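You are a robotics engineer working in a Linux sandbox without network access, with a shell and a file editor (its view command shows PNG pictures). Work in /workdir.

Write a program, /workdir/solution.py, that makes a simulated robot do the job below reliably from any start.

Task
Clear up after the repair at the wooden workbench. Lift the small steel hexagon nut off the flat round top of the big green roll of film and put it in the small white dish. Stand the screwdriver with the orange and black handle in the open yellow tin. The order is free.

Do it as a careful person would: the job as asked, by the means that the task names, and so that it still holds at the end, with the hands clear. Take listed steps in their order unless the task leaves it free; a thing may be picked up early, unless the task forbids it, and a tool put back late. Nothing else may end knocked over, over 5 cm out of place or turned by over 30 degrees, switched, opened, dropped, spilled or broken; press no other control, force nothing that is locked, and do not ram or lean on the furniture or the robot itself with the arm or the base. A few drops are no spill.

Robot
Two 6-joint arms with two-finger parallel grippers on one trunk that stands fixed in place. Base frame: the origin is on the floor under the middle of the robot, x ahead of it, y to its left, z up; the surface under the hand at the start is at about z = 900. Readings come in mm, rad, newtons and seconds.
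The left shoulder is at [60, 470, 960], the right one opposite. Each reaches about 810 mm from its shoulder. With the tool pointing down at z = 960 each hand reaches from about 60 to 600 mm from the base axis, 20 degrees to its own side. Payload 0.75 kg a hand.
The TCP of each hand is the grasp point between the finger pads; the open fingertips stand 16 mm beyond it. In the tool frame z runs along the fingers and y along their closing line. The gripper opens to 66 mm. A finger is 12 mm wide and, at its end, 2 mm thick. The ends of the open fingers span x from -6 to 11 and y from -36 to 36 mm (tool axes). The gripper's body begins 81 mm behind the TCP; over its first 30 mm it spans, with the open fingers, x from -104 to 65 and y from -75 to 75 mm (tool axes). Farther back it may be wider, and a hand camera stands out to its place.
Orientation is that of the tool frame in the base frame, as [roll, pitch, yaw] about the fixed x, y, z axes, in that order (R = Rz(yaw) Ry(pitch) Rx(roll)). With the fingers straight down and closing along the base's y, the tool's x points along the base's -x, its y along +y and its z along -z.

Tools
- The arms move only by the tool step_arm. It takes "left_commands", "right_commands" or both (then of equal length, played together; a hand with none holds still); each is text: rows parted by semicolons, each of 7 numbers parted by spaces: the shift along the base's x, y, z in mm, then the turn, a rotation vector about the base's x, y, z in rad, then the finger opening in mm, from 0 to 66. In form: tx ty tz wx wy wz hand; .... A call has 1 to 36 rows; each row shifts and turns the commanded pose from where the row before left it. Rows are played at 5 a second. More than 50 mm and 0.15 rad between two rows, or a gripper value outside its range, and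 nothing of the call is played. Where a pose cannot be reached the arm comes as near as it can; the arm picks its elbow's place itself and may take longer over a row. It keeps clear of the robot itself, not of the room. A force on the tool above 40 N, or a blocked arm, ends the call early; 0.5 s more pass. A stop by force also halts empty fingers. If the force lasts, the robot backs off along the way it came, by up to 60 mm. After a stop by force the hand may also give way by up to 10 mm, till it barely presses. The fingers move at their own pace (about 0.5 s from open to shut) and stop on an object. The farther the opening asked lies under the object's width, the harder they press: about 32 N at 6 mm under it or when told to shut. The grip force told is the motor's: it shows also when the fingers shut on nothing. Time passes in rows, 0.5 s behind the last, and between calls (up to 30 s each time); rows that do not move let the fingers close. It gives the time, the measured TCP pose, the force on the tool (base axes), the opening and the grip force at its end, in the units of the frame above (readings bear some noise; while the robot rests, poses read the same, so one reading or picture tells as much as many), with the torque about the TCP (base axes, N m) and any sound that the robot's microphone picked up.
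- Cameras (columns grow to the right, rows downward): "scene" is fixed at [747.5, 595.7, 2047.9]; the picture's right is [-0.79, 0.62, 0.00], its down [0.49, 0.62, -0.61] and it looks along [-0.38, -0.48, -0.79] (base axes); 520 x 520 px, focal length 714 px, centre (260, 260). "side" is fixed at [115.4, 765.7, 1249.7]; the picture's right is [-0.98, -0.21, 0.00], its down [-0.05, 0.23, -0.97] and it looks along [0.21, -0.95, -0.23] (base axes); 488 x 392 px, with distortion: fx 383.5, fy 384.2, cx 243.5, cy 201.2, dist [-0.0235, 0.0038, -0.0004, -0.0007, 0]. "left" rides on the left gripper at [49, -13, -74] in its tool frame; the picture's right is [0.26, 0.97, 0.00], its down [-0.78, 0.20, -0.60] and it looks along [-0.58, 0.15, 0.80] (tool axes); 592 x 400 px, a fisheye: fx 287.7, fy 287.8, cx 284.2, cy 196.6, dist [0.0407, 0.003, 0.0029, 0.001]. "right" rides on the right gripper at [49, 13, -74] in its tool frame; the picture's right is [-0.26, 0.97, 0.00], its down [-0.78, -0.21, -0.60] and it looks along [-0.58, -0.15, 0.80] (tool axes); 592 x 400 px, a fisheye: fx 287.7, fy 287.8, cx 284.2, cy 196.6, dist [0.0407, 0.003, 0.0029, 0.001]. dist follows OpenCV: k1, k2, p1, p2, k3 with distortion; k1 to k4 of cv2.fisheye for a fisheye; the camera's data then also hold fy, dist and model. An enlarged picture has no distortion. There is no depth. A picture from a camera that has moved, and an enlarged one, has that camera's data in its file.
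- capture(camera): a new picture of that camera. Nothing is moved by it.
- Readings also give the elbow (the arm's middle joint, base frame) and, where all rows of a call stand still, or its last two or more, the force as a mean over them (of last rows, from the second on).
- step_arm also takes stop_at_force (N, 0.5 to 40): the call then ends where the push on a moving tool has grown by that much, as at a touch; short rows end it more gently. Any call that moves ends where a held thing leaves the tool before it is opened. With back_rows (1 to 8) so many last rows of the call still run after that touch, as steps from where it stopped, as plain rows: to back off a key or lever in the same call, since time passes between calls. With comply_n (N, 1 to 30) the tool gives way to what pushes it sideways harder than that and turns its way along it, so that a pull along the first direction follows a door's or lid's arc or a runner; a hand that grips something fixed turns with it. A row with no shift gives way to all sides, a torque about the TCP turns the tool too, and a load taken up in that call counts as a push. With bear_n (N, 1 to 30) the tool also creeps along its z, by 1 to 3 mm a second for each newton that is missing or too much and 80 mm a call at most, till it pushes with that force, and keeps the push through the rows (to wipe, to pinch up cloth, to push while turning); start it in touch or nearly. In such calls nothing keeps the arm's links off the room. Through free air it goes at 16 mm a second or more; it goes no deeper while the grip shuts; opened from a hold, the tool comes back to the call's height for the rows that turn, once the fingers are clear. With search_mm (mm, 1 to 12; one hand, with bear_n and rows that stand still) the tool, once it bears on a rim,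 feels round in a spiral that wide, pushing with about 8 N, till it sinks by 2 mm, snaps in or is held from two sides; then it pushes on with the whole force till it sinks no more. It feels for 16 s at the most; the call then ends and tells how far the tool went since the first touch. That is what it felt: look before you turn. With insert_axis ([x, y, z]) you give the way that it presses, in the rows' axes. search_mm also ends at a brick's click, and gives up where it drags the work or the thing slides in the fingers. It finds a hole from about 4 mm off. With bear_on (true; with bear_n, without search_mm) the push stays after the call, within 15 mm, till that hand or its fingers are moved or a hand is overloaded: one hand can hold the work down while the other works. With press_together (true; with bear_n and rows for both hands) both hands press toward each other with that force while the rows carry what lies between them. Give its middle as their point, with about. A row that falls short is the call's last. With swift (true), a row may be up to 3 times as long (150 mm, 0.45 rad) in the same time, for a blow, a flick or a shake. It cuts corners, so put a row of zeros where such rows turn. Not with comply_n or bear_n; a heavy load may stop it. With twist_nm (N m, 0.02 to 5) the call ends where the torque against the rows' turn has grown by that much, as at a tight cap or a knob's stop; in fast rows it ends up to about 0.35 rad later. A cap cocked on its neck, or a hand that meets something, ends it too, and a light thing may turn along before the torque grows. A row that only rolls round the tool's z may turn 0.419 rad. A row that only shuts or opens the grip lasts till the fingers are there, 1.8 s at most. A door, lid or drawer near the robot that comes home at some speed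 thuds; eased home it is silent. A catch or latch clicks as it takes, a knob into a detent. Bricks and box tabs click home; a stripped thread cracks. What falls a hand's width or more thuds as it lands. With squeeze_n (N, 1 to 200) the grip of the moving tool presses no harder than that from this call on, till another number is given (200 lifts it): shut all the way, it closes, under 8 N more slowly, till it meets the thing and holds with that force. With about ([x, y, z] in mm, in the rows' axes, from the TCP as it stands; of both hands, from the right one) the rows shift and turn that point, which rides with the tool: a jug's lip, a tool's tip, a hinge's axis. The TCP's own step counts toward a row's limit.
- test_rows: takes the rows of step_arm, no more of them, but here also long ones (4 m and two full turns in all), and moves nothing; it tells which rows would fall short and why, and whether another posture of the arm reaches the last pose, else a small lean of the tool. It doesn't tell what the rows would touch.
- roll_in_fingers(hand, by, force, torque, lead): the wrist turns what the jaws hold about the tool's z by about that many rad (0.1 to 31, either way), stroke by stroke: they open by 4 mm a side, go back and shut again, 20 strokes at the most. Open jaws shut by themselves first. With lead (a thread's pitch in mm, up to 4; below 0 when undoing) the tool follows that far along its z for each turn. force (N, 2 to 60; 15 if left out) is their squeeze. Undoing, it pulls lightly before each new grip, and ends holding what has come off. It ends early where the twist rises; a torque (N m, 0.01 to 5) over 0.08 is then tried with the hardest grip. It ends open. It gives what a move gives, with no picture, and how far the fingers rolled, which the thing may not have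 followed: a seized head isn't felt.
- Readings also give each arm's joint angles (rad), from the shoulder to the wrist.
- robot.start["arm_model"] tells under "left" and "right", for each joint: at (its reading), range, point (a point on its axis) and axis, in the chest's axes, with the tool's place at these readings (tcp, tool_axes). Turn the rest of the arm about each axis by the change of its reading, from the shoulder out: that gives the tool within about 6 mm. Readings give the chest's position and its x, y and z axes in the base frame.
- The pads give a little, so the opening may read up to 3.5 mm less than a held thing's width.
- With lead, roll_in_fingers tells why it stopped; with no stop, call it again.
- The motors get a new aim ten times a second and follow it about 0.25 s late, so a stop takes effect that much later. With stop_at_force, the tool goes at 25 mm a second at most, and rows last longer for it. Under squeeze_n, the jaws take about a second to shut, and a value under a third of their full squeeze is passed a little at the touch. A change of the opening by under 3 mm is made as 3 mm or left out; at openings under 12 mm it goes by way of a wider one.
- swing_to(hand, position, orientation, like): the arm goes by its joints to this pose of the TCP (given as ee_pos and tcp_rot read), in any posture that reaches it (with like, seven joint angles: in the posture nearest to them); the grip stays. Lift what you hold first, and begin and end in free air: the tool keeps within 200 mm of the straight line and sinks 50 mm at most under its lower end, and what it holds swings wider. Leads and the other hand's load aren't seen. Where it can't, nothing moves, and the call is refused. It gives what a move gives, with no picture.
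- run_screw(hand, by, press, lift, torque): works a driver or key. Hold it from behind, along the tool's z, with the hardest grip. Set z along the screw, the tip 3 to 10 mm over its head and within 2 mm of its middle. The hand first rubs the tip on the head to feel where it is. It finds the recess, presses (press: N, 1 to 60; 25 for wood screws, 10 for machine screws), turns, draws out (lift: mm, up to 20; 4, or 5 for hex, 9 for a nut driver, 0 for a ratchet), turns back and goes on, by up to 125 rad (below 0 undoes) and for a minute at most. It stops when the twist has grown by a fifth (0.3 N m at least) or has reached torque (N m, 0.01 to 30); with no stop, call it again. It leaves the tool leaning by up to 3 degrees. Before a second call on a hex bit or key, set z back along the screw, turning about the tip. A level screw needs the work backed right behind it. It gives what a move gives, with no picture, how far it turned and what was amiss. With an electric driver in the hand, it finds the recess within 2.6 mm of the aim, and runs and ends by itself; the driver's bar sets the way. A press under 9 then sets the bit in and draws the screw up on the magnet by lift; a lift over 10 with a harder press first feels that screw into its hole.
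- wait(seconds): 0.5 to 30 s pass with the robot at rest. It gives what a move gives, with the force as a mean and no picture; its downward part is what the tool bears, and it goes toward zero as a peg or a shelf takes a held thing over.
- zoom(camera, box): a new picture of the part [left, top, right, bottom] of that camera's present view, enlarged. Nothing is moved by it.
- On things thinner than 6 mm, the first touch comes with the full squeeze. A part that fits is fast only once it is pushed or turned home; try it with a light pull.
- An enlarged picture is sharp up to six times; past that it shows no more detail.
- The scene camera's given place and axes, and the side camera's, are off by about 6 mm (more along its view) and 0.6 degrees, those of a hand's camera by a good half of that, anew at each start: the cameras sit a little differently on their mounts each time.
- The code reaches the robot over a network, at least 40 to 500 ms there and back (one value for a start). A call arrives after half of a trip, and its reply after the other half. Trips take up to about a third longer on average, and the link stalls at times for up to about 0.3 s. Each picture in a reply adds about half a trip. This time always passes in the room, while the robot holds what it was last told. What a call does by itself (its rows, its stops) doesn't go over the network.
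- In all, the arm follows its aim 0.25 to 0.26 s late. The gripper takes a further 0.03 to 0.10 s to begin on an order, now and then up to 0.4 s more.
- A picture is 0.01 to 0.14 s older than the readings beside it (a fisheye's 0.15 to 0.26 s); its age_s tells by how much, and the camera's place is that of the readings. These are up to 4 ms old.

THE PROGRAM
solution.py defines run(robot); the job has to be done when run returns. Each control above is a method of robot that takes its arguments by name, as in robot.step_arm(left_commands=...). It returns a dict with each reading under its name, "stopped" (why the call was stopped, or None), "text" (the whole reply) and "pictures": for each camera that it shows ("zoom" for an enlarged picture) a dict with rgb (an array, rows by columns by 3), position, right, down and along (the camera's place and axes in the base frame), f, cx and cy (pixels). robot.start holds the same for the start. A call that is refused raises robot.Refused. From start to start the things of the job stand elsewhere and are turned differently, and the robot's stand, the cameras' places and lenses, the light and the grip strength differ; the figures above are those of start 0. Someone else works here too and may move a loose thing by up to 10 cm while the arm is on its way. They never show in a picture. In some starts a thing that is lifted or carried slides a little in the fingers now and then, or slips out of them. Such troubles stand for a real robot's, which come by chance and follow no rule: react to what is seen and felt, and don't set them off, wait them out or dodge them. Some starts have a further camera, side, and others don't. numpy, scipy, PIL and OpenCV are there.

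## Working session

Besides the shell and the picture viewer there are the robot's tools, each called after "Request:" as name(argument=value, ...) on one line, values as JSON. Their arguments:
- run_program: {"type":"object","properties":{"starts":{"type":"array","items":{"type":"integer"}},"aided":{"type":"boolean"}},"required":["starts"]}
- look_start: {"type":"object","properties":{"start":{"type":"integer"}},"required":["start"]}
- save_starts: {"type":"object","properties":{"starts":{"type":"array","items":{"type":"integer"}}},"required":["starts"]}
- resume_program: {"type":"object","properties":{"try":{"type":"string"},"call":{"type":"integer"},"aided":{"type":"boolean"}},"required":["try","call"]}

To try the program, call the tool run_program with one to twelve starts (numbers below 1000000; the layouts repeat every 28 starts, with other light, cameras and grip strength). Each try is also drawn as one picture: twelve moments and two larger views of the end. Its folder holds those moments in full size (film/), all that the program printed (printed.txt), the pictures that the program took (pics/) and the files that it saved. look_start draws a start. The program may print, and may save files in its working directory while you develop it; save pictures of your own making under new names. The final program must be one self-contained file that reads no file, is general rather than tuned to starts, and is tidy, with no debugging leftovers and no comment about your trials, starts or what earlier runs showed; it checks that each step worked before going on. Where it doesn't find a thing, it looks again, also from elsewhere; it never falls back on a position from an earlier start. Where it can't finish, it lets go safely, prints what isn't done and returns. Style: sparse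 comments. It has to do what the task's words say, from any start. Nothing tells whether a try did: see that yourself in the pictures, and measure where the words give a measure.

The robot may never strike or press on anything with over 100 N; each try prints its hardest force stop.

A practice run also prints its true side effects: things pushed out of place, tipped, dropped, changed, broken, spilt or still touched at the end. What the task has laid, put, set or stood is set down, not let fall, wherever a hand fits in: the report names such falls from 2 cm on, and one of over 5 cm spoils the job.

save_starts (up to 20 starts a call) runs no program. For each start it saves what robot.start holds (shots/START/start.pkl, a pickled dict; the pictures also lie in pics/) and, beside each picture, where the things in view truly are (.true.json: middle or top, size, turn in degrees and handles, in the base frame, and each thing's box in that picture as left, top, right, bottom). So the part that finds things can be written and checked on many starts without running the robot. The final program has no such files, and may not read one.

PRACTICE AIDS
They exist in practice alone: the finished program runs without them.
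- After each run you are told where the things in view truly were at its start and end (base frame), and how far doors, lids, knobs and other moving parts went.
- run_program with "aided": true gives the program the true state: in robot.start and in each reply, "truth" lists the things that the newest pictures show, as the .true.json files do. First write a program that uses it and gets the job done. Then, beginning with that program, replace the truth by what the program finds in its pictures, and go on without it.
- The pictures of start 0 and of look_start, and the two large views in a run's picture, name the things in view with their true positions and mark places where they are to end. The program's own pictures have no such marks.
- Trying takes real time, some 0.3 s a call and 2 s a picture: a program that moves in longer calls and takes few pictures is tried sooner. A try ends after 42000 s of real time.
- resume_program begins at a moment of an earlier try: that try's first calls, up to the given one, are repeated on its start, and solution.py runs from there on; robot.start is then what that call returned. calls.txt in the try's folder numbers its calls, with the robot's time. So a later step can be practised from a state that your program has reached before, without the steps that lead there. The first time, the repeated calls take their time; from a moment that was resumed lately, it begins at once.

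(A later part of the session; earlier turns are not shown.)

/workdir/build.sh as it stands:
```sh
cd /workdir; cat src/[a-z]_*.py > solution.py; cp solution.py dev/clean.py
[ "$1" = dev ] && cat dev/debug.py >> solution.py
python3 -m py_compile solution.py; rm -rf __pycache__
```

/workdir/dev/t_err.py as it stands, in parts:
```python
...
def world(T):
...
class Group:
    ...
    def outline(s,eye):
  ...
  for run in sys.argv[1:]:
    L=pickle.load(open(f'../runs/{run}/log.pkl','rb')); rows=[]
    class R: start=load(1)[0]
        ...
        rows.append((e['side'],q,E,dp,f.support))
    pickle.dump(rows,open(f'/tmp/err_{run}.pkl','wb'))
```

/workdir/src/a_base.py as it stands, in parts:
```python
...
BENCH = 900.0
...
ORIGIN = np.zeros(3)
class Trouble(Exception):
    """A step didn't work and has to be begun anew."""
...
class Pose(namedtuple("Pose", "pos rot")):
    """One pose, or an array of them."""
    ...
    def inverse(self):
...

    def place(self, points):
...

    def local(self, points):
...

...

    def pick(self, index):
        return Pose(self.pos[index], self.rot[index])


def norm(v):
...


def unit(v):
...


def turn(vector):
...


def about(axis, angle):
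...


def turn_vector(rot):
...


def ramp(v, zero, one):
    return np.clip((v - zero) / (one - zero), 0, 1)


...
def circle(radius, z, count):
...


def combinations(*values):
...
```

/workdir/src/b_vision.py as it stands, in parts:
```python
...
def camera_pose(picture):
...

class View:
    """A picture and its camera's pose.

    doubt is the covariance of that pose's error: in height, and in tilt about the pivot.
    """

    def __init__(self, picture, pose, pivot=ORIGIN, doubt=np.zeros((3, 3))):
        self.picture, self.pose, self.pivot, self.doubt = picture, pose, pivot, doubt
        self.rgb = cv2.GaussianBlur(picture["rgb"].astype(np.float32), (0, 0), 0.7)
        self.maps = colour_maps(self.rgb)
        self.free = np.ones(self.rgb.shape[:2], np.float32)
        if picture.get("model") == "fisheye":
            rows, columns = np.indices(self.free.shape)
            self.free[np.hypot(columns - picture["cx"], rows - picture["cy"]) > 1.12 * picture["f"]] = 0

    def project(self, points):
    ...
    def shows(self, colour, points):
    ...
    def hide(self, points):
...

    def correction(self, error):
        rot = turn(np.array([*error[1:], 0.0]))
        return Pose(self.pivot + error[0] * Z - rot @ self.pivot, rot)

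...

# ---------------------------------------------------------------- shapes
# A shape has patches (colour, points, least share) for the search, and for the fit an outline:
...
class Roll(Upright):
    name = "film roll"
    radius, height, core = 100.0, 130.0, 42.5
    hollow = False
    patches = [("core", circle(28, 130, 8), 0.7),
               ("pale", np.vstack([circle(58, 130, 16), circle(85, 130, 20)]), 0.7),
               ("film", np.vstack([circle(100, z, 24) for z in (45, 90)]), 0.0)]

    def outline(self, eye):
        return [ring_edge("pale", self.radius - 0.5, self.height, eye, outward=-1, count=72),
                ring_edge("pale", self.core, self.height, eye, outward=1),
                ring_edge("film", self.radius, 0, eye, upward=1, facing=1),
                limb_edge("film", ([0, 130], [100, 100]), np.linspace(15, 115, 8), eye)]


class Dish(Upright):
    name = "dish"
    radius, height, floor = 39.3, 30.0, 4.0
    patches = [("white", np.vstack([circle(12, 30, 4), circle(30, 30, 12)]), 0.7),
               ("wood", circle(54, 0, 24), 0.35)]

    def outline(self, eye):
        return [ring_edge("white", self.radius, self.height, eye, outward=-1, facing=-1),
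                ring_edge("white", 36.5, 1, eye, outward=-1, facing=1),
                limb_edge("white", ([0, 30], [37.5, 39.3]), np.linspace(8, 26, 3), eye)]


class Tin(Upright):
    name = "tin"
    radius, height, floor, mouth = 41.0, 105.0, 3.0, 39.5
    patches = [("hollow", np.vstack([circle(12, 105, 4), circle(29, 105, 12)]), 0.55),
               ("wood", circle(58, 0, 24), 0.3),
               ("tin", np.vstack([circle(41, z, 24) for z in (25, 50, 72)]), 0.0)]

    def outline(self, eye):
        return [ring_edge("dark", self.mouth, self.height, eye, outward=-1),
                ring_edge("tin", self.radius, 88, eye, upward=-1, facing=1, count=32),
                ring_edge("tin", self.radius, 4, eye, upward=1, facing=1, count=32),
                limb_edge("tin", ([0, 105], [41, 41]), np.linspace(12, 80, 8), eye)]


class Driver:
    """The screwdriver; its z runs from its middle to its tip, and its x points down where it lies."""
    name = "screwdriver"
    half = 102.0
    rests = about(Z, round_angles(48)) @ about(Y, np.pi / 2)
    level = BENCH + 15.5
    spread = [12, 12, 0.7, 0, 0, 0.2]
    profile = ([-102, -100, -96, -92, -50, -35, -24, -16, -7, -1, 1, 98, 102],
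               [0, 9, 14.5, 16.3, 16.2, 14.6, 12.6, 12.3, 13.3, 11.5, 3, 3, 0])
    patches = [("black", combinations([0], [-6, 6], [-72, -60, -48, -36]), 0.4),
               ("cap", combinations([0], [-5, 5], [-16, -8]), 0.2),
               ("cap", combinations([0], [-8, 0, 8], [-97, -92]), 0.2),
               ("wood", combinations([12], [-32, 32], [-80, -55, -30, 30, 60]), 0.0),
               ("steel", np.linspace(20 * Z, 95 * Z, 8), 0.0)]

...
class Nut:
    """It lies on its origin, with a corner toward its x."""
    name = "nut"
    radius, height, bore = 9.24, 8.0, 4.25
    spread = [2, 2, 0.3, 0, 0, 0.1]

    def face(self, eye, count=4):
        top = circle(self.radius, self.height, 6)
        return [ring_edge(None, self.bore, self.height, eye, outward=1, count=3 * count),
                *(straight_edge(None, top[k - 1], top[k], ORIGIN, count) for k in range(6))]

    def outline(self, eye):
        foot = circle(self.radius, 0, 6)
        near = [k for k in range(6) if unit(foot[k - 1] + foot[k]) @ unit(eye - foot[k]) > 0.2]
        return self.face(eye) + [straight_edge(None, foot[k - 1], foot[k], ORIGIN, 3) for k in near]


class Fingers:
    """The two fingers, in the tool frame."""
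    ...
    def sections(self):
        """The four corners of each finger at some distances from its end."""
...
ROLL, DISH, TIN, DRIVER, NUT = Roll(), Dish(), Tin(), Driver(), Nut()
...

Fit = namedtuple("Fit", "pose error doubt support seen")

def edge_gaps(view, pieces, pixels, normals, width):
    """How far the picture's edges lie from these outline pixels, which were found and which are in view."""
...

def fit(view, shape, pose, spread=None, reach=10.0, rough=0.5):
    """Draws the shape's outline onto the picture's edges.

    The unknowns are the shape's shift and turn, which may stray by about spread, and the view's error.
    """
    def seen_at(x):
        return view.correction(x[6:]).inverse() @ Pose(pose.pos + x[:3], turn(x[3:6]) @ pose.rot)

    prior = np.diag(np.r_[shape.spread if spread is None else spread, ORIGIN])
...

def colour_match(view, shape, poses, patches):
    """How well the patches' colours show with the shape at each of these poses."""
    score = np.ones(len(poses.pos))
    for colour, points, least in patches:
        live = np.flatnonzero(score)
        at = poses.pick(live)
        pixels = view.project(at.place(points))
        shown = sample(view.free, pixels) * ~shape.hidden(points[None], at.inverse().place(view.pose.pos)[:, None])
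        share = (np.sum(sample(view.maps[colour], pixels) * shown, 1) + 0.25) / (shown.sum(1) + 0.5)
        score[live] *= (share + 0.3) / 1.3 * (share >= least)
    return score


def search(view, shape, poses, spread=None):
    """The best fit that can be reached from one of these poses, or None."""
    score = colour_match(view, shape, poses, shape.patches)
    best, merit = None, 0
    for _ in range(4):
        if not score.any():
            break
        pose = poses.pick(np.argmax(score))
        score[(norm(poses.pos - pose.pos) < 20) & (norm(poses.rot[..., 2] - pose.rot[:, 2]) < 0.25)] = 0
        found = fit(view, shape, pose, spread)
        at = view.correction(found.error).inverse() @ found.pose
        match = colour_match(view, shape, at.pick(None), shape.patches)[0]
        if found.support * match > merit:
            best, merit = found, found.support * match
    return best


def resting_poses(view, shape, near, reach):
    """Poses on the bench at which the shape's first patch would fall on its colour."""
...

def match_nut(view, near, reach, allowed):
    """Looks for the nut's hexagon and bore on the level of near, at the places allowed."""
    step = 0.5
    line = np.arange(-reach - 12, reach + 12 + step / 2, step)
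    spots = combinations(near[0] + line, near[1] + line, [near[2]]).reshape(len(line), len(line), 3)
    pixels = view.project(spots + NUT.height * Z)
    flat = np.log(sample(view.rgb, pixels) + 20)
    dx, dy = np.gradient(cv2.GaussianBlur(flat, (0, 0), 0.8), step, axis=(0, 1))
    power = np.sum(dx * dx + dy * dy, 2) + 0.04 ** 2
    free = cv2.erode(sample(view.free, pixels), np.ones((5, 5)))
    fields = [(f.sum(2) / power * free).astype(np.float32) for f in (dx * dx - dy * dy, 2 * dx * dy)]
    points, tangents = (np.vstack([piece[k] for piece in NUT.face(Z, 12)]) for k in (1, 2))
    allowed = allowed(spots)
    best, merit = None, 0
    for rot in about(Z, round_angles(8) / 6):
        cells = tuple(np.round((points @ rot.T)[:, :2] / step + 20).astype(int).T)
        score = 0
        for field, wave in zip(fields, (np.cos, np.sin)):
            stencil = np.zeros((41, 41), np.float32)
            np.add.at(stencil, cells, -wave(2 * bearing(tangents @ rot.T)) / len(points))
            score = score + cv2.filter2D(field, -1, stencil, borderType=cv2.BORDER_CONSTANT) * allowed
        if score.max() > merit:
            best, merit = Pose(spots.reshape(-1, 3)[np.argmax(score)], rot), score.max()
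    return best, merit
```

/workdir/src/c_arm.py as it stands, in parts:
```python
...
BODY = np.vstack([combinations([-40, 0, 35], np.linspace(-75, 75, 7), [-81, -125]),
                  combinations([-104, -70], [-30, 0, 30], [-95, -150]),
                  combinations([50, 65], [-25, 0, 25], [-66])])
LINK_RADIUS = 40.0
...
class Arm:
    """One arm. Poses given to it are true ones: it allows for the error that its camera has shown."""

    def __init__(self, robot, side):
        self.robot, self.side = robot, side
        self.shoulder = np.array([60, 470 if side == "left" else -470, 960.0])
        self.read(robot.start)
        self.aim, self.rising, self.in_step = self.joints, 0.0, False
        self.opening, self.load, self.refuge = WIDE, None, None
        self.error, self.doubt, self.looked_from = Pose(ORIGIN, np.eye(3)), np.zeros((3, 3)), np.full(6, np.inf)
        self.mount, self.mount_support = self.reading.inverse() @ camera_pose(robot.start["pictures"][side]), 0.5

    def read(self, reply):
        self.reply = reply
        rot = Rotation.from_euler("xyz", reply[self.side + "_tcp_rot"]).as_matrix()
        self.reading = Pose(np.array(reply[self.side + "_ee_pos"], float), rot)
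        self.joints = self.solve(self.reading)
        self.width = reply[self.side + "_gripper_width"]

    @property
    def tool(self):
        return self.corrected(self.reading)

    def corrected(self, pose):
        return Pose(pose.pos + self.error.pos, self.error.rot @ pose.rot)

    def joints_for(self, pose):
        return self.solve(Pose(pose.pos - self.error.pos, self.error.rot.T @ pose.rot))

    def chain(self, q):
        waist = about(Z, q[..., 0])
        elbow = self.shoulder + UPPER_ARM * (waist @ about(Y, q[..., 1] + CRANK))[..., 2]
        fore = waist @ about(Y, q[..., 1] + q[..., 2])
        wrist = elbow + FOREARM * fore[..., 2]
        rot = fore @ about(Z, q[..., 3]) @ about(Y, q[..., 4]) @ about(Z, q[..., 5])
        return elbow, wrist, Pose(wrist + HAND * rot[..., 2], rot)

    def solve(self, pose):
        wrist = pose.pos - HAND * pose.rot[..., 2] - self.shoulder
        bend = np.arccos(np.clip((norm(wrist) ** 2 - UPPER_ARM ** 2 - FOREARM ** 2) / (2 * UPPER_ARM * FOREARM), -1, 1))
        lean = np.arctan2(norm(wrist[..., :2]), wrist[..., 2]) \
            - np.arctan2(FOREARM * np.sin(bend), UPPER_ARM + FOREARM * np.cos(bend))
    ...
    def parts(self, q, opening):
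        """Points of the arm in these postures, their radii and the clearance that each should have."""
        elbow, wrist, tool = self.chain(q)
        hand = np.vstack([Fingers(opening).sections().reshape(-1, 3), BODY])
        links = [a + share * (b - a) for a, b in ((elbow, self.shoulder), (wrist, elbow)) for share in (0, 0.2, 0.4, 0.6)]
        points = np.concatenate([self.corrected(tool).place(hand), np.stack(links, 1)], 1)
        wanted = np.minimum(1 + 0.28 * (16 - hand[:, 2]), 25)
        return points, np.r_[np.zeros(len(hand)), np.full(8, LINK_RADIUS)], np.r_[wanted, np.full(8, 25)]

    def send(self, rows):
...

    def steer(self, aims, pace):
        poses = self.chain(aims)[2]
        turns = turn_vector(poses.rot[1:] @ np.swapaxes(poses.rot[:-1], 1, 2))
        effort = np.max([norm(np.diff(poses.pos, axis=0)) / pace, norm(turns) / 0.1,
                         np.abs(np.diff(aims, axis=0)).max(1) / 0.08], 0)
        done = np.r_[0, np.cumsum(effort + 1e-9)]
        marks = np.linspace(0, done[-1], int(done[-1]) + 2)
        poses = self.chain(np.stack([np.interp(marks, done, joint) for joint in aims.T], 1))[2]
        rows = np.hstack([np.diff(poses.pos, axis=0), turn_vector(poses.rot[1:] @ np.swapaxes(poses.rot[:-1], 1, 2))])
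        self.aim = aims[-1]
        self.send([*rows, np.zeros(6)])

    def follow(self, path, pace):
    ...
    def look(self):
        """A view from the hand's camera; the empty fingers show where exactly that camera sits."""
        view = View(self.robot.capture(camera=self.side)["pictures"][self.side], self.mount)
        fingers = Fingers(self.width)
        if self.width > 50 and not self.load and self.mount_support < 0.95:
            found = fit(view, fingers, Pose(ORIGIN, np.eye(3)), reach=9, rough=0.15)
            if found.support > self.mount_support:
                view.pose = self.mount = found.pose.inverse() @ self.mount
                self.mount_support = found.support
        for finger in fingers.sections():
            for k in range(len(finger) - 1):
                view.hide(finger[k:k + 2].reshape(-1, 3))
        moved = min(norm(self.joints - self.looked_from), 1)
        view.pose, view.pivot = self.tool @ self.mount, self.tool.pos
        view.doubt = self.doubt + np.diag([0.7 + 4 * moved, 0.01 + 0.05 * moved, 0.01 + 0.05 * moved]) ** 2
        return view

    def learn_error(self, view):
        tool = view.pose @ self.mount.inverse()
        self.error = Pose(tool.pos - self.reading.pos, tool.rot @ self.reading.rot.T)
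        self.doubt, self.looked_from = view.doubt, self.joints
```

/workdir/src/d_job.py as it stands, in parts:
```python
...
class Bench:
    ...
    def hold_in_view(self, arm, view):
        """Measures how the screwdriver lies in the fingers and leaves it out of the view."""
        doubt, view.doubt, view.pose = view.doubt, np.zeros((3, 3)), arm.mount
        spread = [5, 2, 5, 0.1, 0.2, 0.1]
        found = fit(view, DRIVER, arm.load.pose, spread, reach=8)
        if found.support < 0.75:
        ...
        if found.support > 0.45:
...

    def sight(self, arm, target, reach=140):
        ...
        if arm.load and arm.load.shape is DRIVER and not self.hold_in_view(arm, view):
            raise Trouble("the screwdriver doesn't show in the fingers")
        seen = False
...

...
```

```bash
cd /workdir
mkdir -p old && cp -r src old/src_v1 && python3 - <<'EOF'
p='src/a_base.py'; s=open(p).read()
s=s.replace("""    def pick(self, index):""","""    def nudged(self, by):
        return Pose(self.pos + by[:3], turn(by[3:]) @ self.rot)

    def minus(self, other):
        return np.concatenate([self.pos - other.pos, turn_vector(self.rot @ np.swapaxes(other.rot, -1, -2))], -1)

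    def pick(self, index):""")
s=s.replace("""def ramp(v, zero, one):""","""def lever(point):
    \"\"\"Takes a small shift and turn at the origin to the shift and turn that it makes at point.\"\"\"
    return np.block([[np.eye(3), np.cross(np.eye(3), point).T], [np.zeros((3, 3)), np.eye(3)]])


def scatter(spread):
    return np.diag(np.square(spread, dtype=float))


def ramp(v, zero, one):""")
open(p,'w').write(s)

p='src/b_vision.py'; s=open(p).read()
a=s.index('class View:'); b=s.index('        self.rgb = cv2.Gauss')
s=s[:a]+'''class View:
    """A picture, its camera's pose and the covariance of that pose's error."""

    def __init__(self, picture, pose):
        self.picture, self.pose, self.doubt = picture, pose, np.zeros((6, 6))
'''+s[b:]
a=s.index('    def correction(self, error):'); b=s.index('# ---------------------------------------------------------------- shapes')
s=s[:a].rstrip()+'\n\n\n'+s[b:]
s=s.replace('Fit = namedtuple("Fit", "pose error doubt support seen")','''# weight and pull: curvature and slope of the picture's likelihood at pose.
# seen: the share of the outline in view; support: the share of that which lies on edges.
Fit = namedtuple("Fit", "start pose weight pull support seen")''')
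a=s.index('def fit(view'); b=s.index('def colour_match')
s=s[:a]+'''def fit(view, shape, start, spread=None, reach=10.0, rough=0.5):
    """Draws the shape's outline onto the picture's edges; its pose may stray from start by about spread."""
    doubt = scatter(shape.spread if spread is None else spread) + lever(start.pos) @ view.doubt @ lever(start.pos).T
    stiffness = np.linalg.inv(doubt + 1e-10 * np.eye(6))
    scale = view.picture["f"] / norm(start.pos - view.pose.pos)
    noise = np.hypot(0.5, rough * scale)
    state = np.zeros(6)
    for width in np.geomspace(max(reach * scale, 3 * noise), 2 * noise, 7):
        at = start.nudged(state)
        pieces = shape.outline(at.local(view.pose.pos))
        points, tangents, inward = (np.vstack([piece[k] for piece in pieces]) for k in (1, 2, 3))
        pixels = view.project(at.place(points))
        normals = unit(view.project(at.place(points + 0.1 * tangents)) - pixels)[:, ::-1] * [1, -1]
        normals *= np.sign(np.sum(normals * (pixels - view.project(at.place(points + 0.1 * inward))), 1))[:, None]
        gap, good, shown = edge_gaps(view, pieces, pixels, normals, width)
        if good.sum() < 8:
            return Fit(start, start, None, None, 0.0, shown.mean())
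        nudged = np.array([view.project(at.nudged(step).place(points)) for step in 1e-4 * np.eye(6)])
        slopes = np.sum((nudged - pixels) * normals, 2).T / 1e-4
        change = np.zeros(6)
        for tolerance in np.array([1, 0.6, 0.4, 0.4]) * width:
            trust = good / (1 + ((gap - slopes @ change) / tolerance) ** 2) ** 2 * min(1, 40 / good.sum()) / noise ** 2
            weight = slopes.T @ (slopes * trust[:, None])
            change = np.linalg.solve(weight + stiffness, slopes.T @ (trust * gap) - stiffness @ state)
        state += change
    support = np.sum(good & (np.abs(gap - slopes @ change) < 1.5 * noise)) / shown.sum()
    return Fit(start, start.nudged(state), weight, stiffness @ state, support, shown.mean())


'''+s[b:]
s=s.replace("""        at = view.correction(found.error).inverse() @ found.pose
        match = colour_match(view, shape, at.pick(None), shape.patches)[0]
""","""        match = colour_match(view, shape, found.pose.pick(None), shape.patches)[0]
""")
s=s.replace("spread = [12, 12, 0.7, 0, 0, 0.2]","spread = [12, 12, 0.7, 0.015, 0.015, 0.2]")
s=s.replace('''def match_nut(view, near, reach, allowed):
    """Looks for the nut's hexagon and bore on the level of near, at the places allowed."""''','''def match_nut(view, near, reach, ground):
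    """Looks for the nut's hexagon and bore within reach of near, with the ground's colour round it."""''')
s=s.replace("""    allowed = allowed(spots)
""","""    ring = (np.abs(np.hypot(*np.indices((65, 65)) - 32) - 28) < 4).astype(np.float32)
    shown, right = (cv2.filter2D(view.shows(colour, spots), -1, ring) for colour in (None, ground))
    allowed = (right > 0.5 * shown) & (norm(spots - near) < reach)
""")
s=s.replace("np.arange(-reach - 12, reach + 12 + step / 2, step)","np.arange(-reach - 16, reach + 16 + step / 2, step)")
open(p,'w').write(s)

p='src/c_arm.py'; s=open(p).read()
s=s.replace('''    """One arm. Poses given to it are true ones: it allows for the error that its camera has shown."""''','''    """One arm. Poses given to it are true ones: offsets is how far its joints stand from their readings."""''')
s=s.replace("""        self.error, self.doubt, self.looked_from = Pose(ORIGIN, np.eye(3)), np.zeros((3, 3)), np.full(6, np.inf)
        self.mount, self.mount_support = self.reading.inverse() @ camera_pose(robot.start["pictures"][side]), 0.5
""","""        self.offsets, self.looked_from = np.zeros(6), self.joints
        self.mount, self.mount_support = self.tool.inverse() @ camera_pose(robot.start["pictures"][side]), 0.5
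""")
s=s.replace("""        self.reading = Pose(np.array(reply[self.side + "_ee_pos"], float), rot)
        self.joints = self.solve(self.reading)
""","""        self.joints = self.solve(Pose(np.array(reply[self.side + "_ee_pos"], float), rot))
""")
a=s.index('    @property\n    def tool'); b=s.index('    def chain')
s=s[:a]+'''    @property
    def tool(self):
        return self.pose_at(self.joints)

    @property
    def camera(self):
        return self.tool @ self.mount

    def pose_at(self, q):
        return self.chain(q + self.offsets)[2]

    def joints_for(self, pose):
        return self.solve(pose) - self.offsets

'''+s[b:]
s=s.replace("elbow, wrist, tool = self.chain(q)\n","elbow, wrist, tool = self.chain(q + self.offsets)\n").replace("self.corrected(tool).place(hand)","tool.place(hand)")
s=s.replace("""        poses = self.chain(aims)[2]
        turns = turn_vector(poses.rot[1:] @ np.swapaxes(poses.rot[:-1], 1, 2))
        effort = np.max([norm(np.diff(poses.pos, axis=0)) / pace, norm(turns) / 0.1,
                         np.abs(np.diff(aims, axis=0)).max(1) / 0.08], 0)
""","""        rows = self.rows(aims)
        effort = np.max([norm(rows[:, :3]) / pace, norm(rows[:, 3:]) / 0.1, np.abs(np.diff(aims, axis=0)).max(1) / 0.08], 0)
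""")
s=s.replace("""        poses = self.chain(np.stack([np.interp(marks, done, joint) for joint in aims.T], 1))[2]
        rows = np.hstack([np.diff(poses.pos, axis=0), turn_vector(poses.rot[1:] @ np.swapaxes(poses.rot[:-1], 1, 2))])
        self.aim = aims[-1]
        self.send([*rows, np.zeros(6)])
""","""        self.aim = aims[-1]
        self.send([*self.rows(np.stack([np.interp(marks, done, joint) for joint in aims.T], 1)), np.zeros(6)])
""")
s=s.replace("""    def steer(self""","""    def rows(self, aims):
        return self.chain(aims[1:])[2].minus(self.chain(aims[:-1])[2])

    def steer(self""")
a=s.index('        moved = min(norm(self.joints - self.looked_from), 1)')
s=s[:a]+'''        return view

    def slopes(self, q):
        return self.pose_at(q + 1e-5 * np.eye(6)).minus(self.pose_at(q)).T / 1e-5

    def error_slopes(self):
        return lever(-self.tool.pos) @ self.slopes(self.joints)

    def first_doubt(self):
        """The offsets turn the hand by some degrees but shift it little."""
        shifts = self.slopes(np.array([0, 0.3, 1.0, 0, 1.8, 0]))[:3] / 7
        return np.linalg.inv(np.eye(6) / 0.08 ** 2 + shifts.T @ shifts)

    def new_doubt(self):
        moved, self.looked_from = min(norm(self.joints - self.looked_from), 1), self.joints
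        return scatter([1, 1, 1, 1.5, 1.5, 1.5]) * (0.001 + 0.003 * moved) ** 2

    def correct(self, change):
        self.offsets = self.offsets + change


class SceneCamera:
    load = None

    def __init__(self, robot):
        self.robot, self.camera = robot, camera_pose(robot.start["pictures"]["scene"])

    def look(self):
        return View(self.robot.capture(camera="scene")["pictures"]["scene"], self.camera)

    def error_slopes(self):
        return lever(-self.camera.pos)

    def first_doubt(self):
        return scatter([8, 8, 15, 0.012, 0.012, 0.012])

    def new_doubt(self):
        return scatter([0.5, 0.5, 0.5, 0, 0, 0])

    def correct(self, change):
        self.camera = self.camera.nudged(change)
'''
open(p,'w').write(s)
EOF
cat > src/d_map.py <<'EOF'
# ---------------------------------------------------------------- the map

THINGS = ROLL, TIN, DISH, DRIVER
SURE = 0.6


class Map:
    """Where things stand: a Kalman filter over their poses and the errors of the three cameras' poses."""

    def __init__(self, robot):
        self.arms, self.scene = (Arm(robot, "left"), Arm(robot, "right")), SceneCamera(robot)
        self.eyes = (*self.arms, self.scene)
        self.slots = {key: slice(6 * k, 6 * k + 6) for k, key in enumerate((*self.eyes, *THINGS, NUT))}
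        self.doubt = np.zeros((6 * len(self.slots), 6 * len(self.slots)))
        self.at, self.placed, self.views = {}, {}, {}
        for eye in self.eyes:
            self.loosen(eye, eye.first_doubt())

    def loosen(self, key, doubt):
        self.doubt[self.slots[key], self.slots[key]] += doubt

    def put(self, shape, pose):
        self.at[shape] = pose
        self.placed.pop(shape, None)
        self.doubt[self.slots[shape]] = self.doubt[:, self.slots[shape]] = 0
        self.loosen(shape, scatter([50, 50, *shape.spread[2:]]))

    def refresh(self, eye):
        view, slopes = self.views[eye], eye.error_slopes()
        view.pose, view.doubt = eye.camera, slopes @ self.doubt[self.slots[eye], self.slots[eye]] @ slopes.T

    def observe(self, eye, shape, found, may_have_moved=True):
        slopes = np.zeros((6, len(self.doubt)))
        slopes[:, self.slots[shape]] = np.eye(6)
        slopes[:, self.slots[eye]] = -lever(found.pose.pos) @ eye.error_slopes()
        sight = found.pose.pos - eye.camera.pos
        floor = scatter([0.002 * norm(sight)] * 3 + [1.5 / shape.size] * 3)
        floor[:3, :3] += np.outer(sight, sight) * (0.4 / shape.size) ** 2

        def softness():
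            return np.linalg.inv(np.eye(6) + found.weight @ (slopes @ self.doubt @ slopes.T + floor))

        if shape in self.at:
            self.loosen(shape, scatter([0.7, 0.7, 0, 0, 0, 0.02]))
            miss = found.pose.minus(self.at[shape])
        if shape not in self.at or miss @ softness() @ found.weight @ miss > 20:
            if not may_have_moved:
                return
            self.put(shape, found.start)
        gain = self.doubt @ slopes.T @ softness()
        relative, total = eye.camera.inverse() @ found.pose, np.zeros(len(self.doubt))
        for _ in range(3):
            miss = (eye.camera @ relative).minus(self.at[shape]) + slopes @ total
            change = gain @ (found.weight @ miss + found.pull) - total
            total += change
            for other in self.eyes:
                other.correct(change[self.slots[other]])
            self.at = {thing: pose.nudged(change[self.slots[thing]]) for thing, pose in self.at.items()}
        self.doubt -= gain @ found.weight @ slopes @ self.doubt
        self.doubt = (self.doubt + self.doubt.T) / 2
        self.refresh(eye)

    def held(self, shape):
        return any(arm.load and arm.load.shape is shape for arm in self.arms)

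    def locate(self, view, shape, wanted):
        """Fits the thing where it was; if it should show there and doesn't, looks round about."""
        known = self.at.get(shape)
        found = known and fit(view, shape, known)
        if not found or found.support < 0.75 and (wanted or found.seen > 0.5):
            near, reach = (known.pos, 160) if known and not wanted else ((500, 0), 480)
            other = search(view, shape, resting_poses(view, shape, near, reach))
            if other and (not found or other.support > found.support + 0.05):
                found = other
        return found if found and found.support > SURE and found.seen > 0.15 else None

    def hold_in_view(self, arm, view):
        """Measures how the screwdriver lies in the fingers and leaves it out of the view."""
        spread = [5, 2, 5, 0.1, 0.2, 0.1]
        found = fit(view, DRIVER, arm.load.pose, spread, reach=8)
        if found.support < 0.6:
            x, z, swing = combinations(np.arange(-45, 46, 5), np.arange(-20, 21, 5), np.radians(np.arange(-50, 51, 5))).T
            slid = Pose(np.outer(x, X) + np.outer(z, Z), about(Y, swing)) @ arm.load.pose
            found = max(found, search(view, DRIVER, slid, spread) or found, key=lambda f: f.support)
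        if found.support < 0.4:
            raise Trouble("the screwdriver doesn't show in the fingers")
        arm.load = arm.load._replace(pose=found.pose)
        for a, b, radius in ((-104, -30, 17), (-30, 2, 15), (0, 102, 4)):
            view.hide(found.pose.place(np.vstack([circle(radius, z, 12) for z in (a, b)])))

    def sight(self, eye, target=None):
        """Takes a picture, brings the map up to date and tells whether the target was seen."""
        self.views[eye] = view = eye.look()
        if eye.load and eye.load.shape is DRIVER:
            self.hold_in_view(eye, view)
        self.loosen(eye, eye.new_doubt())
        self.refresh(eye)
        for arm in self.arms if eye is self.scene else ():
            arm.hide_in(view)
        found = None
        for shape in sorted(THINGS, key=lambda thing: thing is target):
            if not self.held(shape) and (shape is target or shape not in self.placed):
                found = self.locate(view, shape, shape is target)
                if found:
                    self.observe(eye, shape, found, shape is target or found.seen > 0.5 and found.support > 0.7)
        return target in THINGS and bool(found) and not self.held(target)

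    def sight_nut(self, arm, near, reach, ground):
        view = self.views[arm]
        pose, merit = match_nut(view, near, reach, ground)
        if merit < 0.4:
            return False
        if NUT in self.at:
            sixths = np.round(self.at[NUT].minus(pose)[5] / (np.pi / 3))
            pose = Pose(pose.pos, about(Z, sixths * np.pi / 3) @ pose.rot)
        found = fit(view, NUT, pose, reach=1.5, rough=0.2)
        if found.support > 0.5:
            self.observe(arm, NUT, found)
        return found.support > 0.5

    def gap(self, points):
        gaps = [shape.gap(pose.local(points)) for shape, pose in {**self.at, **self.placed}.items() if shape is not NUT]
        return np.min([points[..., 2] - BENCH, *gaps], 0)

EOF
python3 - <<'EOF'
p='/workdir/src/b_vision.py'; s=open(p).read()
s=s.replace("    radius, height, core = 100.0, 130.0, 42.5\n","    size, radius, height, core = 130.0, 100.0, 130.0, 42.5\n")
s=s.replace("    radius, height, floor = 39.3, 30.0, 4.0\n","    size, radius, height, floor = 40.0, 39.3, 30.0, 4.0\n")
s=s.replace("    radius, height, floor, mouth = 41.0, 105.0, 3.0, 39.5\n","    size, radius, height, floor, mouth = 40.0, 41.0, 105.0, 3.0, 39.5\n")
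s=s.replace("    half = 102.0\n","    size, half = 25.0, 102.0\n")
s=s.replace("    radius, height, bore = 9.24, 8.0, 4.25\n","    size, radius, height, bore = 20.0, 9.24, 8.0, 4.25\n")
open(p,'w').write(s)
p='/workdir/src/c_arm.py'; s=open(p).read()
s=s.replace("""    def slopes(self, q):""","""    def hide_in(self, view):
        elbow, wrist, tool = self.chain(self.joints + self.offsets)
        ball = LINK_RADIUS * np.vstack([np.eye(3), -np.eye(3)])
        view.hide(tool.place(np.vstack([Fingers(self.width).sections().reshape(-1, 3), BODY])))
        for a, b in ((self.shoulder, elbow), (elbow, wrist), (wrist, tool.place(-120 * Z))):
            view.hide(np.vstack([a + ball, b + ball]))

    def slopes(self, q):""")
open(p,'w').write(s)
EOF
mv src/d_job.py src/e_job.py; sh build.sh
cat > dev/t_ekf.py <<'EOF'
# replay logged hand pictures through the filter
from t_err import *
from PIL import Image
for run in sys.argv[1:]:
    L=pickle.load(open(f'../runs/{run}/log.pkl','rb')); T=pickle.load(open(f'/tmp/err_{run}.pkl','rb'))
    class R:
        start=load(int(run.split('start')[1]))[0]
        def capture(camera): return {'pictures':{camera:R.pic}}
    m=Map(R); R.pic=R.start['pictures']['scene']; m.sight(m.scene)
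    _put=m.put
    def put(sh,p): print('      put',sh.name); _put(sh,p)
    m.put=put
    for k,e in enumerate(L):
        a=m.arms[e['side']=='right']; rd=Pose(*e['reading']); a.joints=a.solve(rd); a.width=e['width']; R.pic=e['picture']
        true=rd.nudged(np.r_[T[k][3],np.radians(T[k][2])]); sc=np.array([1,1,1,57.3,57.3,57.3])
        pre=a.tool.minus(true)*sc; t0=time.time(); m.sight(a); W=world(e['truth'])
        print(k,e['side'][0],'pre',pre,'post',a.tool.minus(true)*sc,*[(p.pos-W[s].pos)[:2] for s,p in m.at.items()],round(time.time()-t0,1))
    print([np.degrees(a.offsets) for a in m.arms])
EOF
cd dev && python3 t_ekf.py 015_start1 015_start3
```

```text
0 l pre [ 4.   3.  -0.4  0.8 -1.   0.4] post [ 3.5  0.3 -1.4 -0.1 -0.3  0.2] [4.3 1.1] [5.9 0.6] [ 3.5 -0.5] [3.3 1.6] 0.1
1 l pre [ 3.7 -1.5 -2.7  0.5  0.8  0.1] post [ 6.   0.2 -0.7  0.1 -0.  -0.2] [ 6.  -0.4] [ 6.3 -0.8] [5.7 0. ] [5.2 1.4] 0.1
2 l pre [ 4.4 -1.6 -0.4  0.5 -0.6  0.1] post [ 3.9 -2.4 -0.2  0.3 -0.4  0. ] [ 5.7 -1.1] [ 6.4 -1. ] [ 5.4 -0.8] [5.4 1.5] 0.1
3 l pre [ 3.5 -2.1 -0.3  0.2 -0.6  0. ] post [ 3.4 -2.2 -0.6  0.2 -0.5  0.1] [ 5.7 -1.5] [ 6.6 -1.3] [ 5.2 -1.2] [5.7 1.5] 0.1
4 l pre [ 3.7 -2.7  0.4  0.6 -0.2 -0. ] post [ 3.8 -2.7  0.7  0.5 -0.3 -0. ] [ 5.4 -1.4] [ 6.5 -1.2] [ 5.2 -1. ] [5.9 1.6] 0.1
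5 l pre [ 3.2 -2.7  1.2  0.5 -0.4  0.2] post [ 3.3 -2.7  1.   0.5 -0.4  0.3] [ 5.4 -1.4] [ 6.5 -1.2] [ 5.4 -1. ] [5.8 1.6] 0.1
6 l pre [ 5.3 -0.8 -0.1 -0.1  0.2 -0.1] post [ 5.5 -0.9  0.2 -0.1  0.1 -0.1] [ 5.5 -1.4] [ 6.5 -1.3] [ 5.3 -1.1] [5.9 1.7] 0.0
7 l pre [ 4.8  1.  -1.3 -0.5 -0.4 -0.5] post [ 5.6  1.4 -2.3 -0.3 -0.4 -0.3] [ 5.8 -1.1] [ 6.8 -2.2] [ 5.4 -1.2] [4.9 0.8] 0.1
8 l pre [ 5.5  0.4 -0.2 -0.   0.1 -0. ] post [ 5.6 -0.4 -0.5 -0.1  0.  -0. ] [ 5.7 -1.1] [ 6.8 -2.2] [ 5.5 -1.1] [4.9 0.8] 0.0
9 l pre [ 4.3 -2.1 -1.1  0.1 -0.7  0.3] post [ 3.2 -2.7 -1.2  0.1 -0.6  0.1] [ 5.5 -1.8] [ 6.9 -2.5] [ 5.  -1.7] [5.4 0.7] 0.1
10 l pre [ 5.  -1.3 -1.8  0.1  0.1 -0.4] post [ 5.2 -1.  -0.8  0.  -0.1 -0.3] [ 5.5 -1.7] [ 6.9 -2.5] [ 5.1 -1.3] [5.4 0.5] 0.0
11 l pre [ 5.1  0.1 -0.7 -0.5 -0.6 -0.5] post [ 5.6  1.  -2.  -0.3 -0.3 -0.2] [ 5.6 -1.5] [ 7.1 -3.2] [ 5.5 -1.3] [4.4 0.1] 0.1
12 l pre [ 4.9 -1.1 -1.5  0.4  0.   0.2] post [ 4.8 -1.7 -0.6  0.2 -0.2  0.1] [ 5.5 -1.2] [ 7. -3.] [ 5.6 -1.1] [4.4 0.3] 0.0
13 l pre [ 5.4 -0.5 -0.1 -0.5 -0.2 -0.3] post [ 5.3  0.3 -0.9 -0.3 -0.1 -0. ] [ 5.6 -0.8] [ 6.5 -3.2] [ 5.4 -1.2] [5.4 0.7] 0.1
14 l pre [ 4.1 -1.3 -1.8 -0.2 -0.2  0.1] post [ 4.1 -0.9 -1.4 -0.2 -0.3  0.1] [ 5.5 -0.9] [ 6.6 -3.7] [ 5.2 -1.3] [5.7 0.9] 0.0
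15 l pre [ 4.   1.3 -0.4 -0.5 -0.1 -0.1] post [ 4.4  1.6 -0.5 -0.4 -0.3 -0.1] [ 5.6 -0.9] [ 6.7 -3.9] [ 4.9 -0.9] [5.8 0.5] 0.0
16 r pre [ 0.6 -1.5 -7.4 -0.1 -0.1  2.8] post [ 4.9 -1.2 -0.4 -0.1 -0.5  0.3] [ 5.5 -0.6] [ 6.1 -1.9] [ 5.4 -0.3] [ 6.  -0.3] 0.1
17 r pre [ 5.1 -0.5  1.9 -0.1 -0.4 -0.1] post [ 5.7 -0.3  1.6 -0.2 -0.1  0.1] [6.2 0.2] [ 6.6 -1.2] [5.6 0.1] [6.6 0. ] 0.1
18 r pre [ 6.3  0.7  1.5 -0.2 -0.5  1.1] post [ 6.3 -1.   0.1 -0.1 -0.4  0.4] [6.5 0.8] [ 6.4 -0.5] [5.7 0.2] [ 6.6 -0.7] 0.0
19 r pre [ 8.1 -1.8  0.3  0.2 -0.7 -0.2] post [ 6.1 -1.6 -2.3  0.2 -0.5  0.3] [6.7 0.6] [ 6.  -0.3] [5.6 0.2] [ 6.5 -0.6] 0.0
20 r pre [ 1.7 -3.3 -4.2  0.4 -0.4  0.3] post [ 2.9 -4.2 -3.1  0.6 -0.8  0.2] [ 5.6 -0.7] [ 4.8 -1.3] [ 4.9 -0.7] [ 6. -2.] 0.0
21 r pre [ 4.9 -1.4 -2.   0.3 -0.6  0. ] post [ 4.  -1.5 -2.   0.2 -0.5 -0.1] [ 5.4 -1.1] [ 4.  -1.7] [ 4.7 -0.9] [ 5.5 -2.6] 0.0
22 r pre [ 5.  -4.2 -0.1  0.5 -0.3  0.2] post [ 4.5 -4.7 -0.4  0.5 -0.2  0.3] [ 5. -1.] [ 4.2 -2.2] [ 4.8 -0.2] [ 5.4 -2.6] 0.1
23 r pre [ 3.9 -5.4 -0.7  0.5 -0.4  0.3] post [ 4.  -5.  -1.   0.5 -0.3  0.3] [ 4.9 -1.3] [ 4.2 -2. ] [ 4.9 -0.3] [ 4.9 -2.6] 0.1
24 r pre [ 3.9 -0.7 -2.4  0.  -0.6  0.3] post [ 3.8 -1.2 -2.2  0.1 -0.6  0.1] [ 4.9 -1.1] [ 4.2 -1.9] [ 4.9 -0.3] [ 5.  -2.9] 0.0
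25 r pre [ 3.8 -4.3 -3.4  0.4 -0.2  0.1] post [ 3.4 -4.7 -2.3  0.4 -0.4  0.2] [ 4.7 -1.6] [ 4.  -2.1] [ 4.7 -0.5] [ 4.9 -2.8] 0.0
26 r pre [ 4.1 -4.  -1.2  0.4 -0.4  0.4] post [ 4.1 -4.4 -1.5  0.3 -0.4  0.4] [ 4.6 -1.7] [ 4.  -2.2] [ 4.7 -0.5] [ 4.9 -2.7] 0.0
27 r pre [ 4.6 -4.9 -2.   0.3 -0.3  0.2] post [ 4.4 -4.6 -1.7  0.3 -0.3  0.3] [ 4.7 -1.6] [ 4.  -2.4] [ 4.7 -0.5] [ 5.  -2.6] 0.0
28 r pre [ 5.  -3.7 -0.1  0.1  0.   0.2] post [ 4.8 -3.8  0.2  0.1  0.   0.2] [ 4.8 -1.6] [ 4.  -2.4] [ 4.8 -0.4] [ 5.  -2.4] 0.0
29 r pre [ 5.6 -4.6 -1.2  0.5 -0.1  0.4] post [ 5.8 -4.8 -1.6  0.4 -0.   0.3] [ 4.9 -1.6] [ 4.2 -2.3] [ 4.7 -0.4] [ 5.1 -2.6] 0.0
30 r pre [ 3.1 -4.3 -0.   0.1 -0.2  0.1] post [ 3.9 -3.5 -0.6  0.1 -0.3  0.1] [ 5.2 -1.8] [ 4.1 -2.4] [ 4.4 -0.6] [ 5.4 -2.6] 0.1
31 r pre [ 5.9 -4.4 -3.8  0.4 -0.5  0.3] post [ 5.1 -4.8 -3.2  0.4 -0.4  0.4] [ 5.6 -1.7] [ 4.  -2.5] [ 4.2 -0.6] [ 5.3 -2.9] 0.0
[array([ 0.5, -0.3,  0.4, -0.8, -1.2,  0.9]), array([-0. ,  0.3, -1. , -1.3,  1.2,  2.4])]
0 l pre [-8.5 10.2 -9.9 -2.   8.8 -1.5] post [-1.9  8.5 -2.6 -0.9  2.7 -3.8] [-12.2   2.2] [-9.9  1.6] [-13.4   0.9] [-10.5   0.1] 0.1
1 l pre [-1.2  4.6  1.6 -2.1  0.7 -4. ] post [-2.2  8.4 -0.9 -0.7 -0.  -0.2] [-1.8  4.9] [-2.3  3.9] [-2.  5.] [-3.3  4.8] 0.0
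2 l pre [-2.7  5.5 -3.  -0.2  0.4  0.5] post [-0.8  5.2 -0.5 -0.1  0.1 -0.2] [-0.9  4. ] [-1.9  3.4] [-1.1  4.8] [-2.7  5.2] 0.1
3 l pre [-1.9  5.8 -2.5 -0.2  0.1 -0. ] post [-1.3  5.6 -1.1 -0.3 -0.1 -0.1] [-0.7  4. ] [-1.8  3.4] [-1.1  4.7] [-2.6  5.6] 0.1
4 l pre [-0.9  2.6  1.8  0.  -0.4 -0.4] post [-0.7  4.1  0.6  0.2 -0.1 -0.6] [-0.5  3.8] [-1.9  3.8] [-1.1  5.3] [-2.4  6.7] 0.1
5 l pre [-1.   4.9  0.6  0.  -0.3 -0.6] post [-1.1  4.8  0.4  0.1 -0.2 -0.6] [-0.6  3.7] [-2.   4.1] [-1.1  5.7] [-2.2  7.4] 0.0
6 l pre [ 0.4 10.6  1.3 -1.  -0.4 -1.2] post [ 1.9 10.8 -0.5 -0.6  0.1 -1. ] [0.8 4.9] [-1.   2.4] [0.8 7.4] [-1.9  8.6] 0.1
7 l pre [-0.2  8.6  1.  -0.2  0.2 -1. ] post [ 0.   9.3  1.4 -0.2  0.1 -0.9] [1.  5.1] [-1.1  2.7] [0.9 6.8] [-2.3  8.2] 0.1
8 l pre [ 0.9 10.2  0.7 -0.1  0.5 -0.5] post [ 1.6  8.7  1.6 -0.3  0.2 -0.7] [1.1 5.2] [-0.6  1.9] [0.5 6.8] [-2.2  8.2] 0.1
9 l pre [ 0.2  6.8 -2.  -0.4  0.1 -0.1] post [ 0.2  6.7 -1.2 -0.3 -0.  -0.2] [0.4 5. ] [-0.2  1.4] [-0.1  6.6] [-2.1  8.1] 0.1
10 l pre [-1.9 11.1  3.6 -0.7 -0.7 -1. ] post [-2.1 11.4  2.2 -0.5 -0.5 -0.8] [0.7 4.8] [0.  1.1] [0.3 6.5] [-2.3  7.7] 0.1
11 l pre [ 1.2  9.7  0.4 -0.5  0.1 -0.8] post [ 1.1  9.1 -0.  -0.5  0.1 -0.8] [0.9 4.8] [0.2 0.7] [0.5 7. ] [-2.2  7.8] 0.1
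12 l pre [ 1.8  9.7 -0.3 -0.6 -0.  -0.6] post [ 1.4  9.7 -0.4 -0.6  0.  -0.7] [0.8 4.8] [0.4 0.6] [0.6 6.7] [-2.3  8.1] 0.1
13 l pre [ 0.2  7.6 -1.4 -0.5  0.1 -0.7] post [ 1.   8.1 -1.  -0.5 -0.1 -0.5] [0.8 4.8] [0.3 0.5] [0.7 6.7] [-2.1  8.3] 0.1
14 l pre [ 0.3  8.4  2.9 -0.5 -0.1 -0.8] post [ 0.6  8.9  1.6 -0.3  0.1 -0.7] [1.  4.6] [0.4 0.7] [0.1 6.8] [-2.2  7.9] 0.1
15 l pre [ 0.5  8.5  0.6 -0.5  0.1 -0.9] post [ 0.1  8.7  0.6 -0.5  0.  -0.8] [0.9 4.3] [0.4 0.6] [0.5 6.8] [-2.1  7.7] 0.1
16 r pre [ 3.1 -1.3 -4.6  0.5  1.5  0.2] post [-0.2  3.5 -0.2  0.1  0.4 -0.4] [1.3 3.9] [-1.8  1.8] [0.4 6.7] [-2.   6.8] 0.1
17 r pre [ 1.5  0.7 -1.3  0.6  0.3 -0.5] post [ 1.   2.7 -1.   0.5  0.2 -0.3] [1.9 5. ] [-0.7  3.5] [1.2 7.2] [-0.2  6.5] 0.1
18 r pre [ 1.1  1.5 -0.1  1.   0.1 -0.5] post [ 1.3  1.9 -1.4  0.7  0.1 -0.3] [2.2 5.6] [-0.1  4.2] [1.7 7.3] [0.6 6.8] 0.1
19 r pre [-0.5  2.  -2.   0.6  0.1 -0.2] post [ 0.1  2.4 -1.8  0.7 -0.1 -0.2] [2.4 5.9] [0.1 4.7] [1.8 7.2] [1.1 6.8] 0.1
20 r pre [-0.9  4.4  4.9 -0.2 -0.8 -0.5] post [-0.   6.7  2.  -0.3 -0.1 -0.3] [2.6 6.2] [1.4 5.3] [2.2 6.2] [1.  5.9] 0.1
21 r pre [-0.2  6.5  1.2 -0.  -0.3 -0.3] post [-0.2  6.3  0.7 -0.1 -0.1 -0.3] [2.5 5.9] [1.5 5.2] [2.  5.9] [0.5 5.7] 0.1
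22 r pre [ 1.3  7.   2.7 -0.6 -0.1 -0.2] post [-0.1  6.5  3.3 -0.5  0.  -0.2] [2.  5.5] [1.4 5.2] [1.9 6. ] [0.8 4.4] 0.1
23 r pre [-1.   6.8  0.5  0.4 -0.1 -0.1] post [ 0.4  4.7  0.3 -0.  -0.1  0. ] [1.6 4.9] [1.1 4.8] [1.6 5.7] [0.8 4.7] 0.0
24 r pre [ 0.6  4.5  1.3 -0.1 -0.2  0. ] post [ 0.5  4.5  0.8 -0.1 -0.1  0. ] [1.5 4.8] [1.2 4.7] [1.6 5.7] [0.7 4.6] 0.0
25 r pre [-0.2  4.5  2.5  0.  -0.2  0.1] post [-0.2  4.4  1.8 -0.1 -0.2  0. ] [1.5 4.8] [1.3 4.5] [1.5 5.6] [0.5 4.4] 0.0
26 r pre [ 2.1  3.  -2.   0.3  0.4  0.3] post [ 3.   2.6 -0.9  0.4  0.2  0.3] [1.4 4.8] [1.3 4.6] [1.3 5.4] [1.3 4.4] 0.1
27 r pre [ 0.5  4.3  3.4 -0.2 -0.1 -0.1] post [ 0.7  4.8  2.3 -0.3  0.   0. ] [1.3 4.7] [1.6 4.5] [1.2 5.2] [1.  4.3] 0.0
28 r pre [ 1.2  5.   1.3 -0.   0.2  0.1] post [ 1.5  4.8  1.5 -0.1  0.1  0.1] [1.4 4.8] [1.8 5. ] [1.4 5.4] [1.1 3.9] 0.1
29 r pre [-0.2  5.7  2.9 -0.3 -0.2 -0.2] post [-0.4  6.   2.5 -0.4 -0.1 -0.1] [1.4 5.1] [2.2 5.1] [1.7 5.4] [0.9 4. ] 0.1
30 r pre [ 2.3  5.7  2.8  0.2 -0.1  0.5] post [ 2.4  4.6  1.4 -0.1  0.1  0.3] [1.6 5.4] [2.3 5.4] [1.5 5.2] [1.4 3.9] 0.1
31 r pre [ 2.   3.9 -1.1 -0.7  0.6  0. ] post [ 2.2  4.6  1.5 -0.2  0.2  0.2] [1.2 4.9] [2.  4.8] [1.  5.3] [1.3 2.8] 0.1
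[array([-3. ,  0.5,  0.1,  9.3, -0.5, -3.8]), array([ 0.6, -0. , -0.7, -0.3, -0.4, -0.7])]
```

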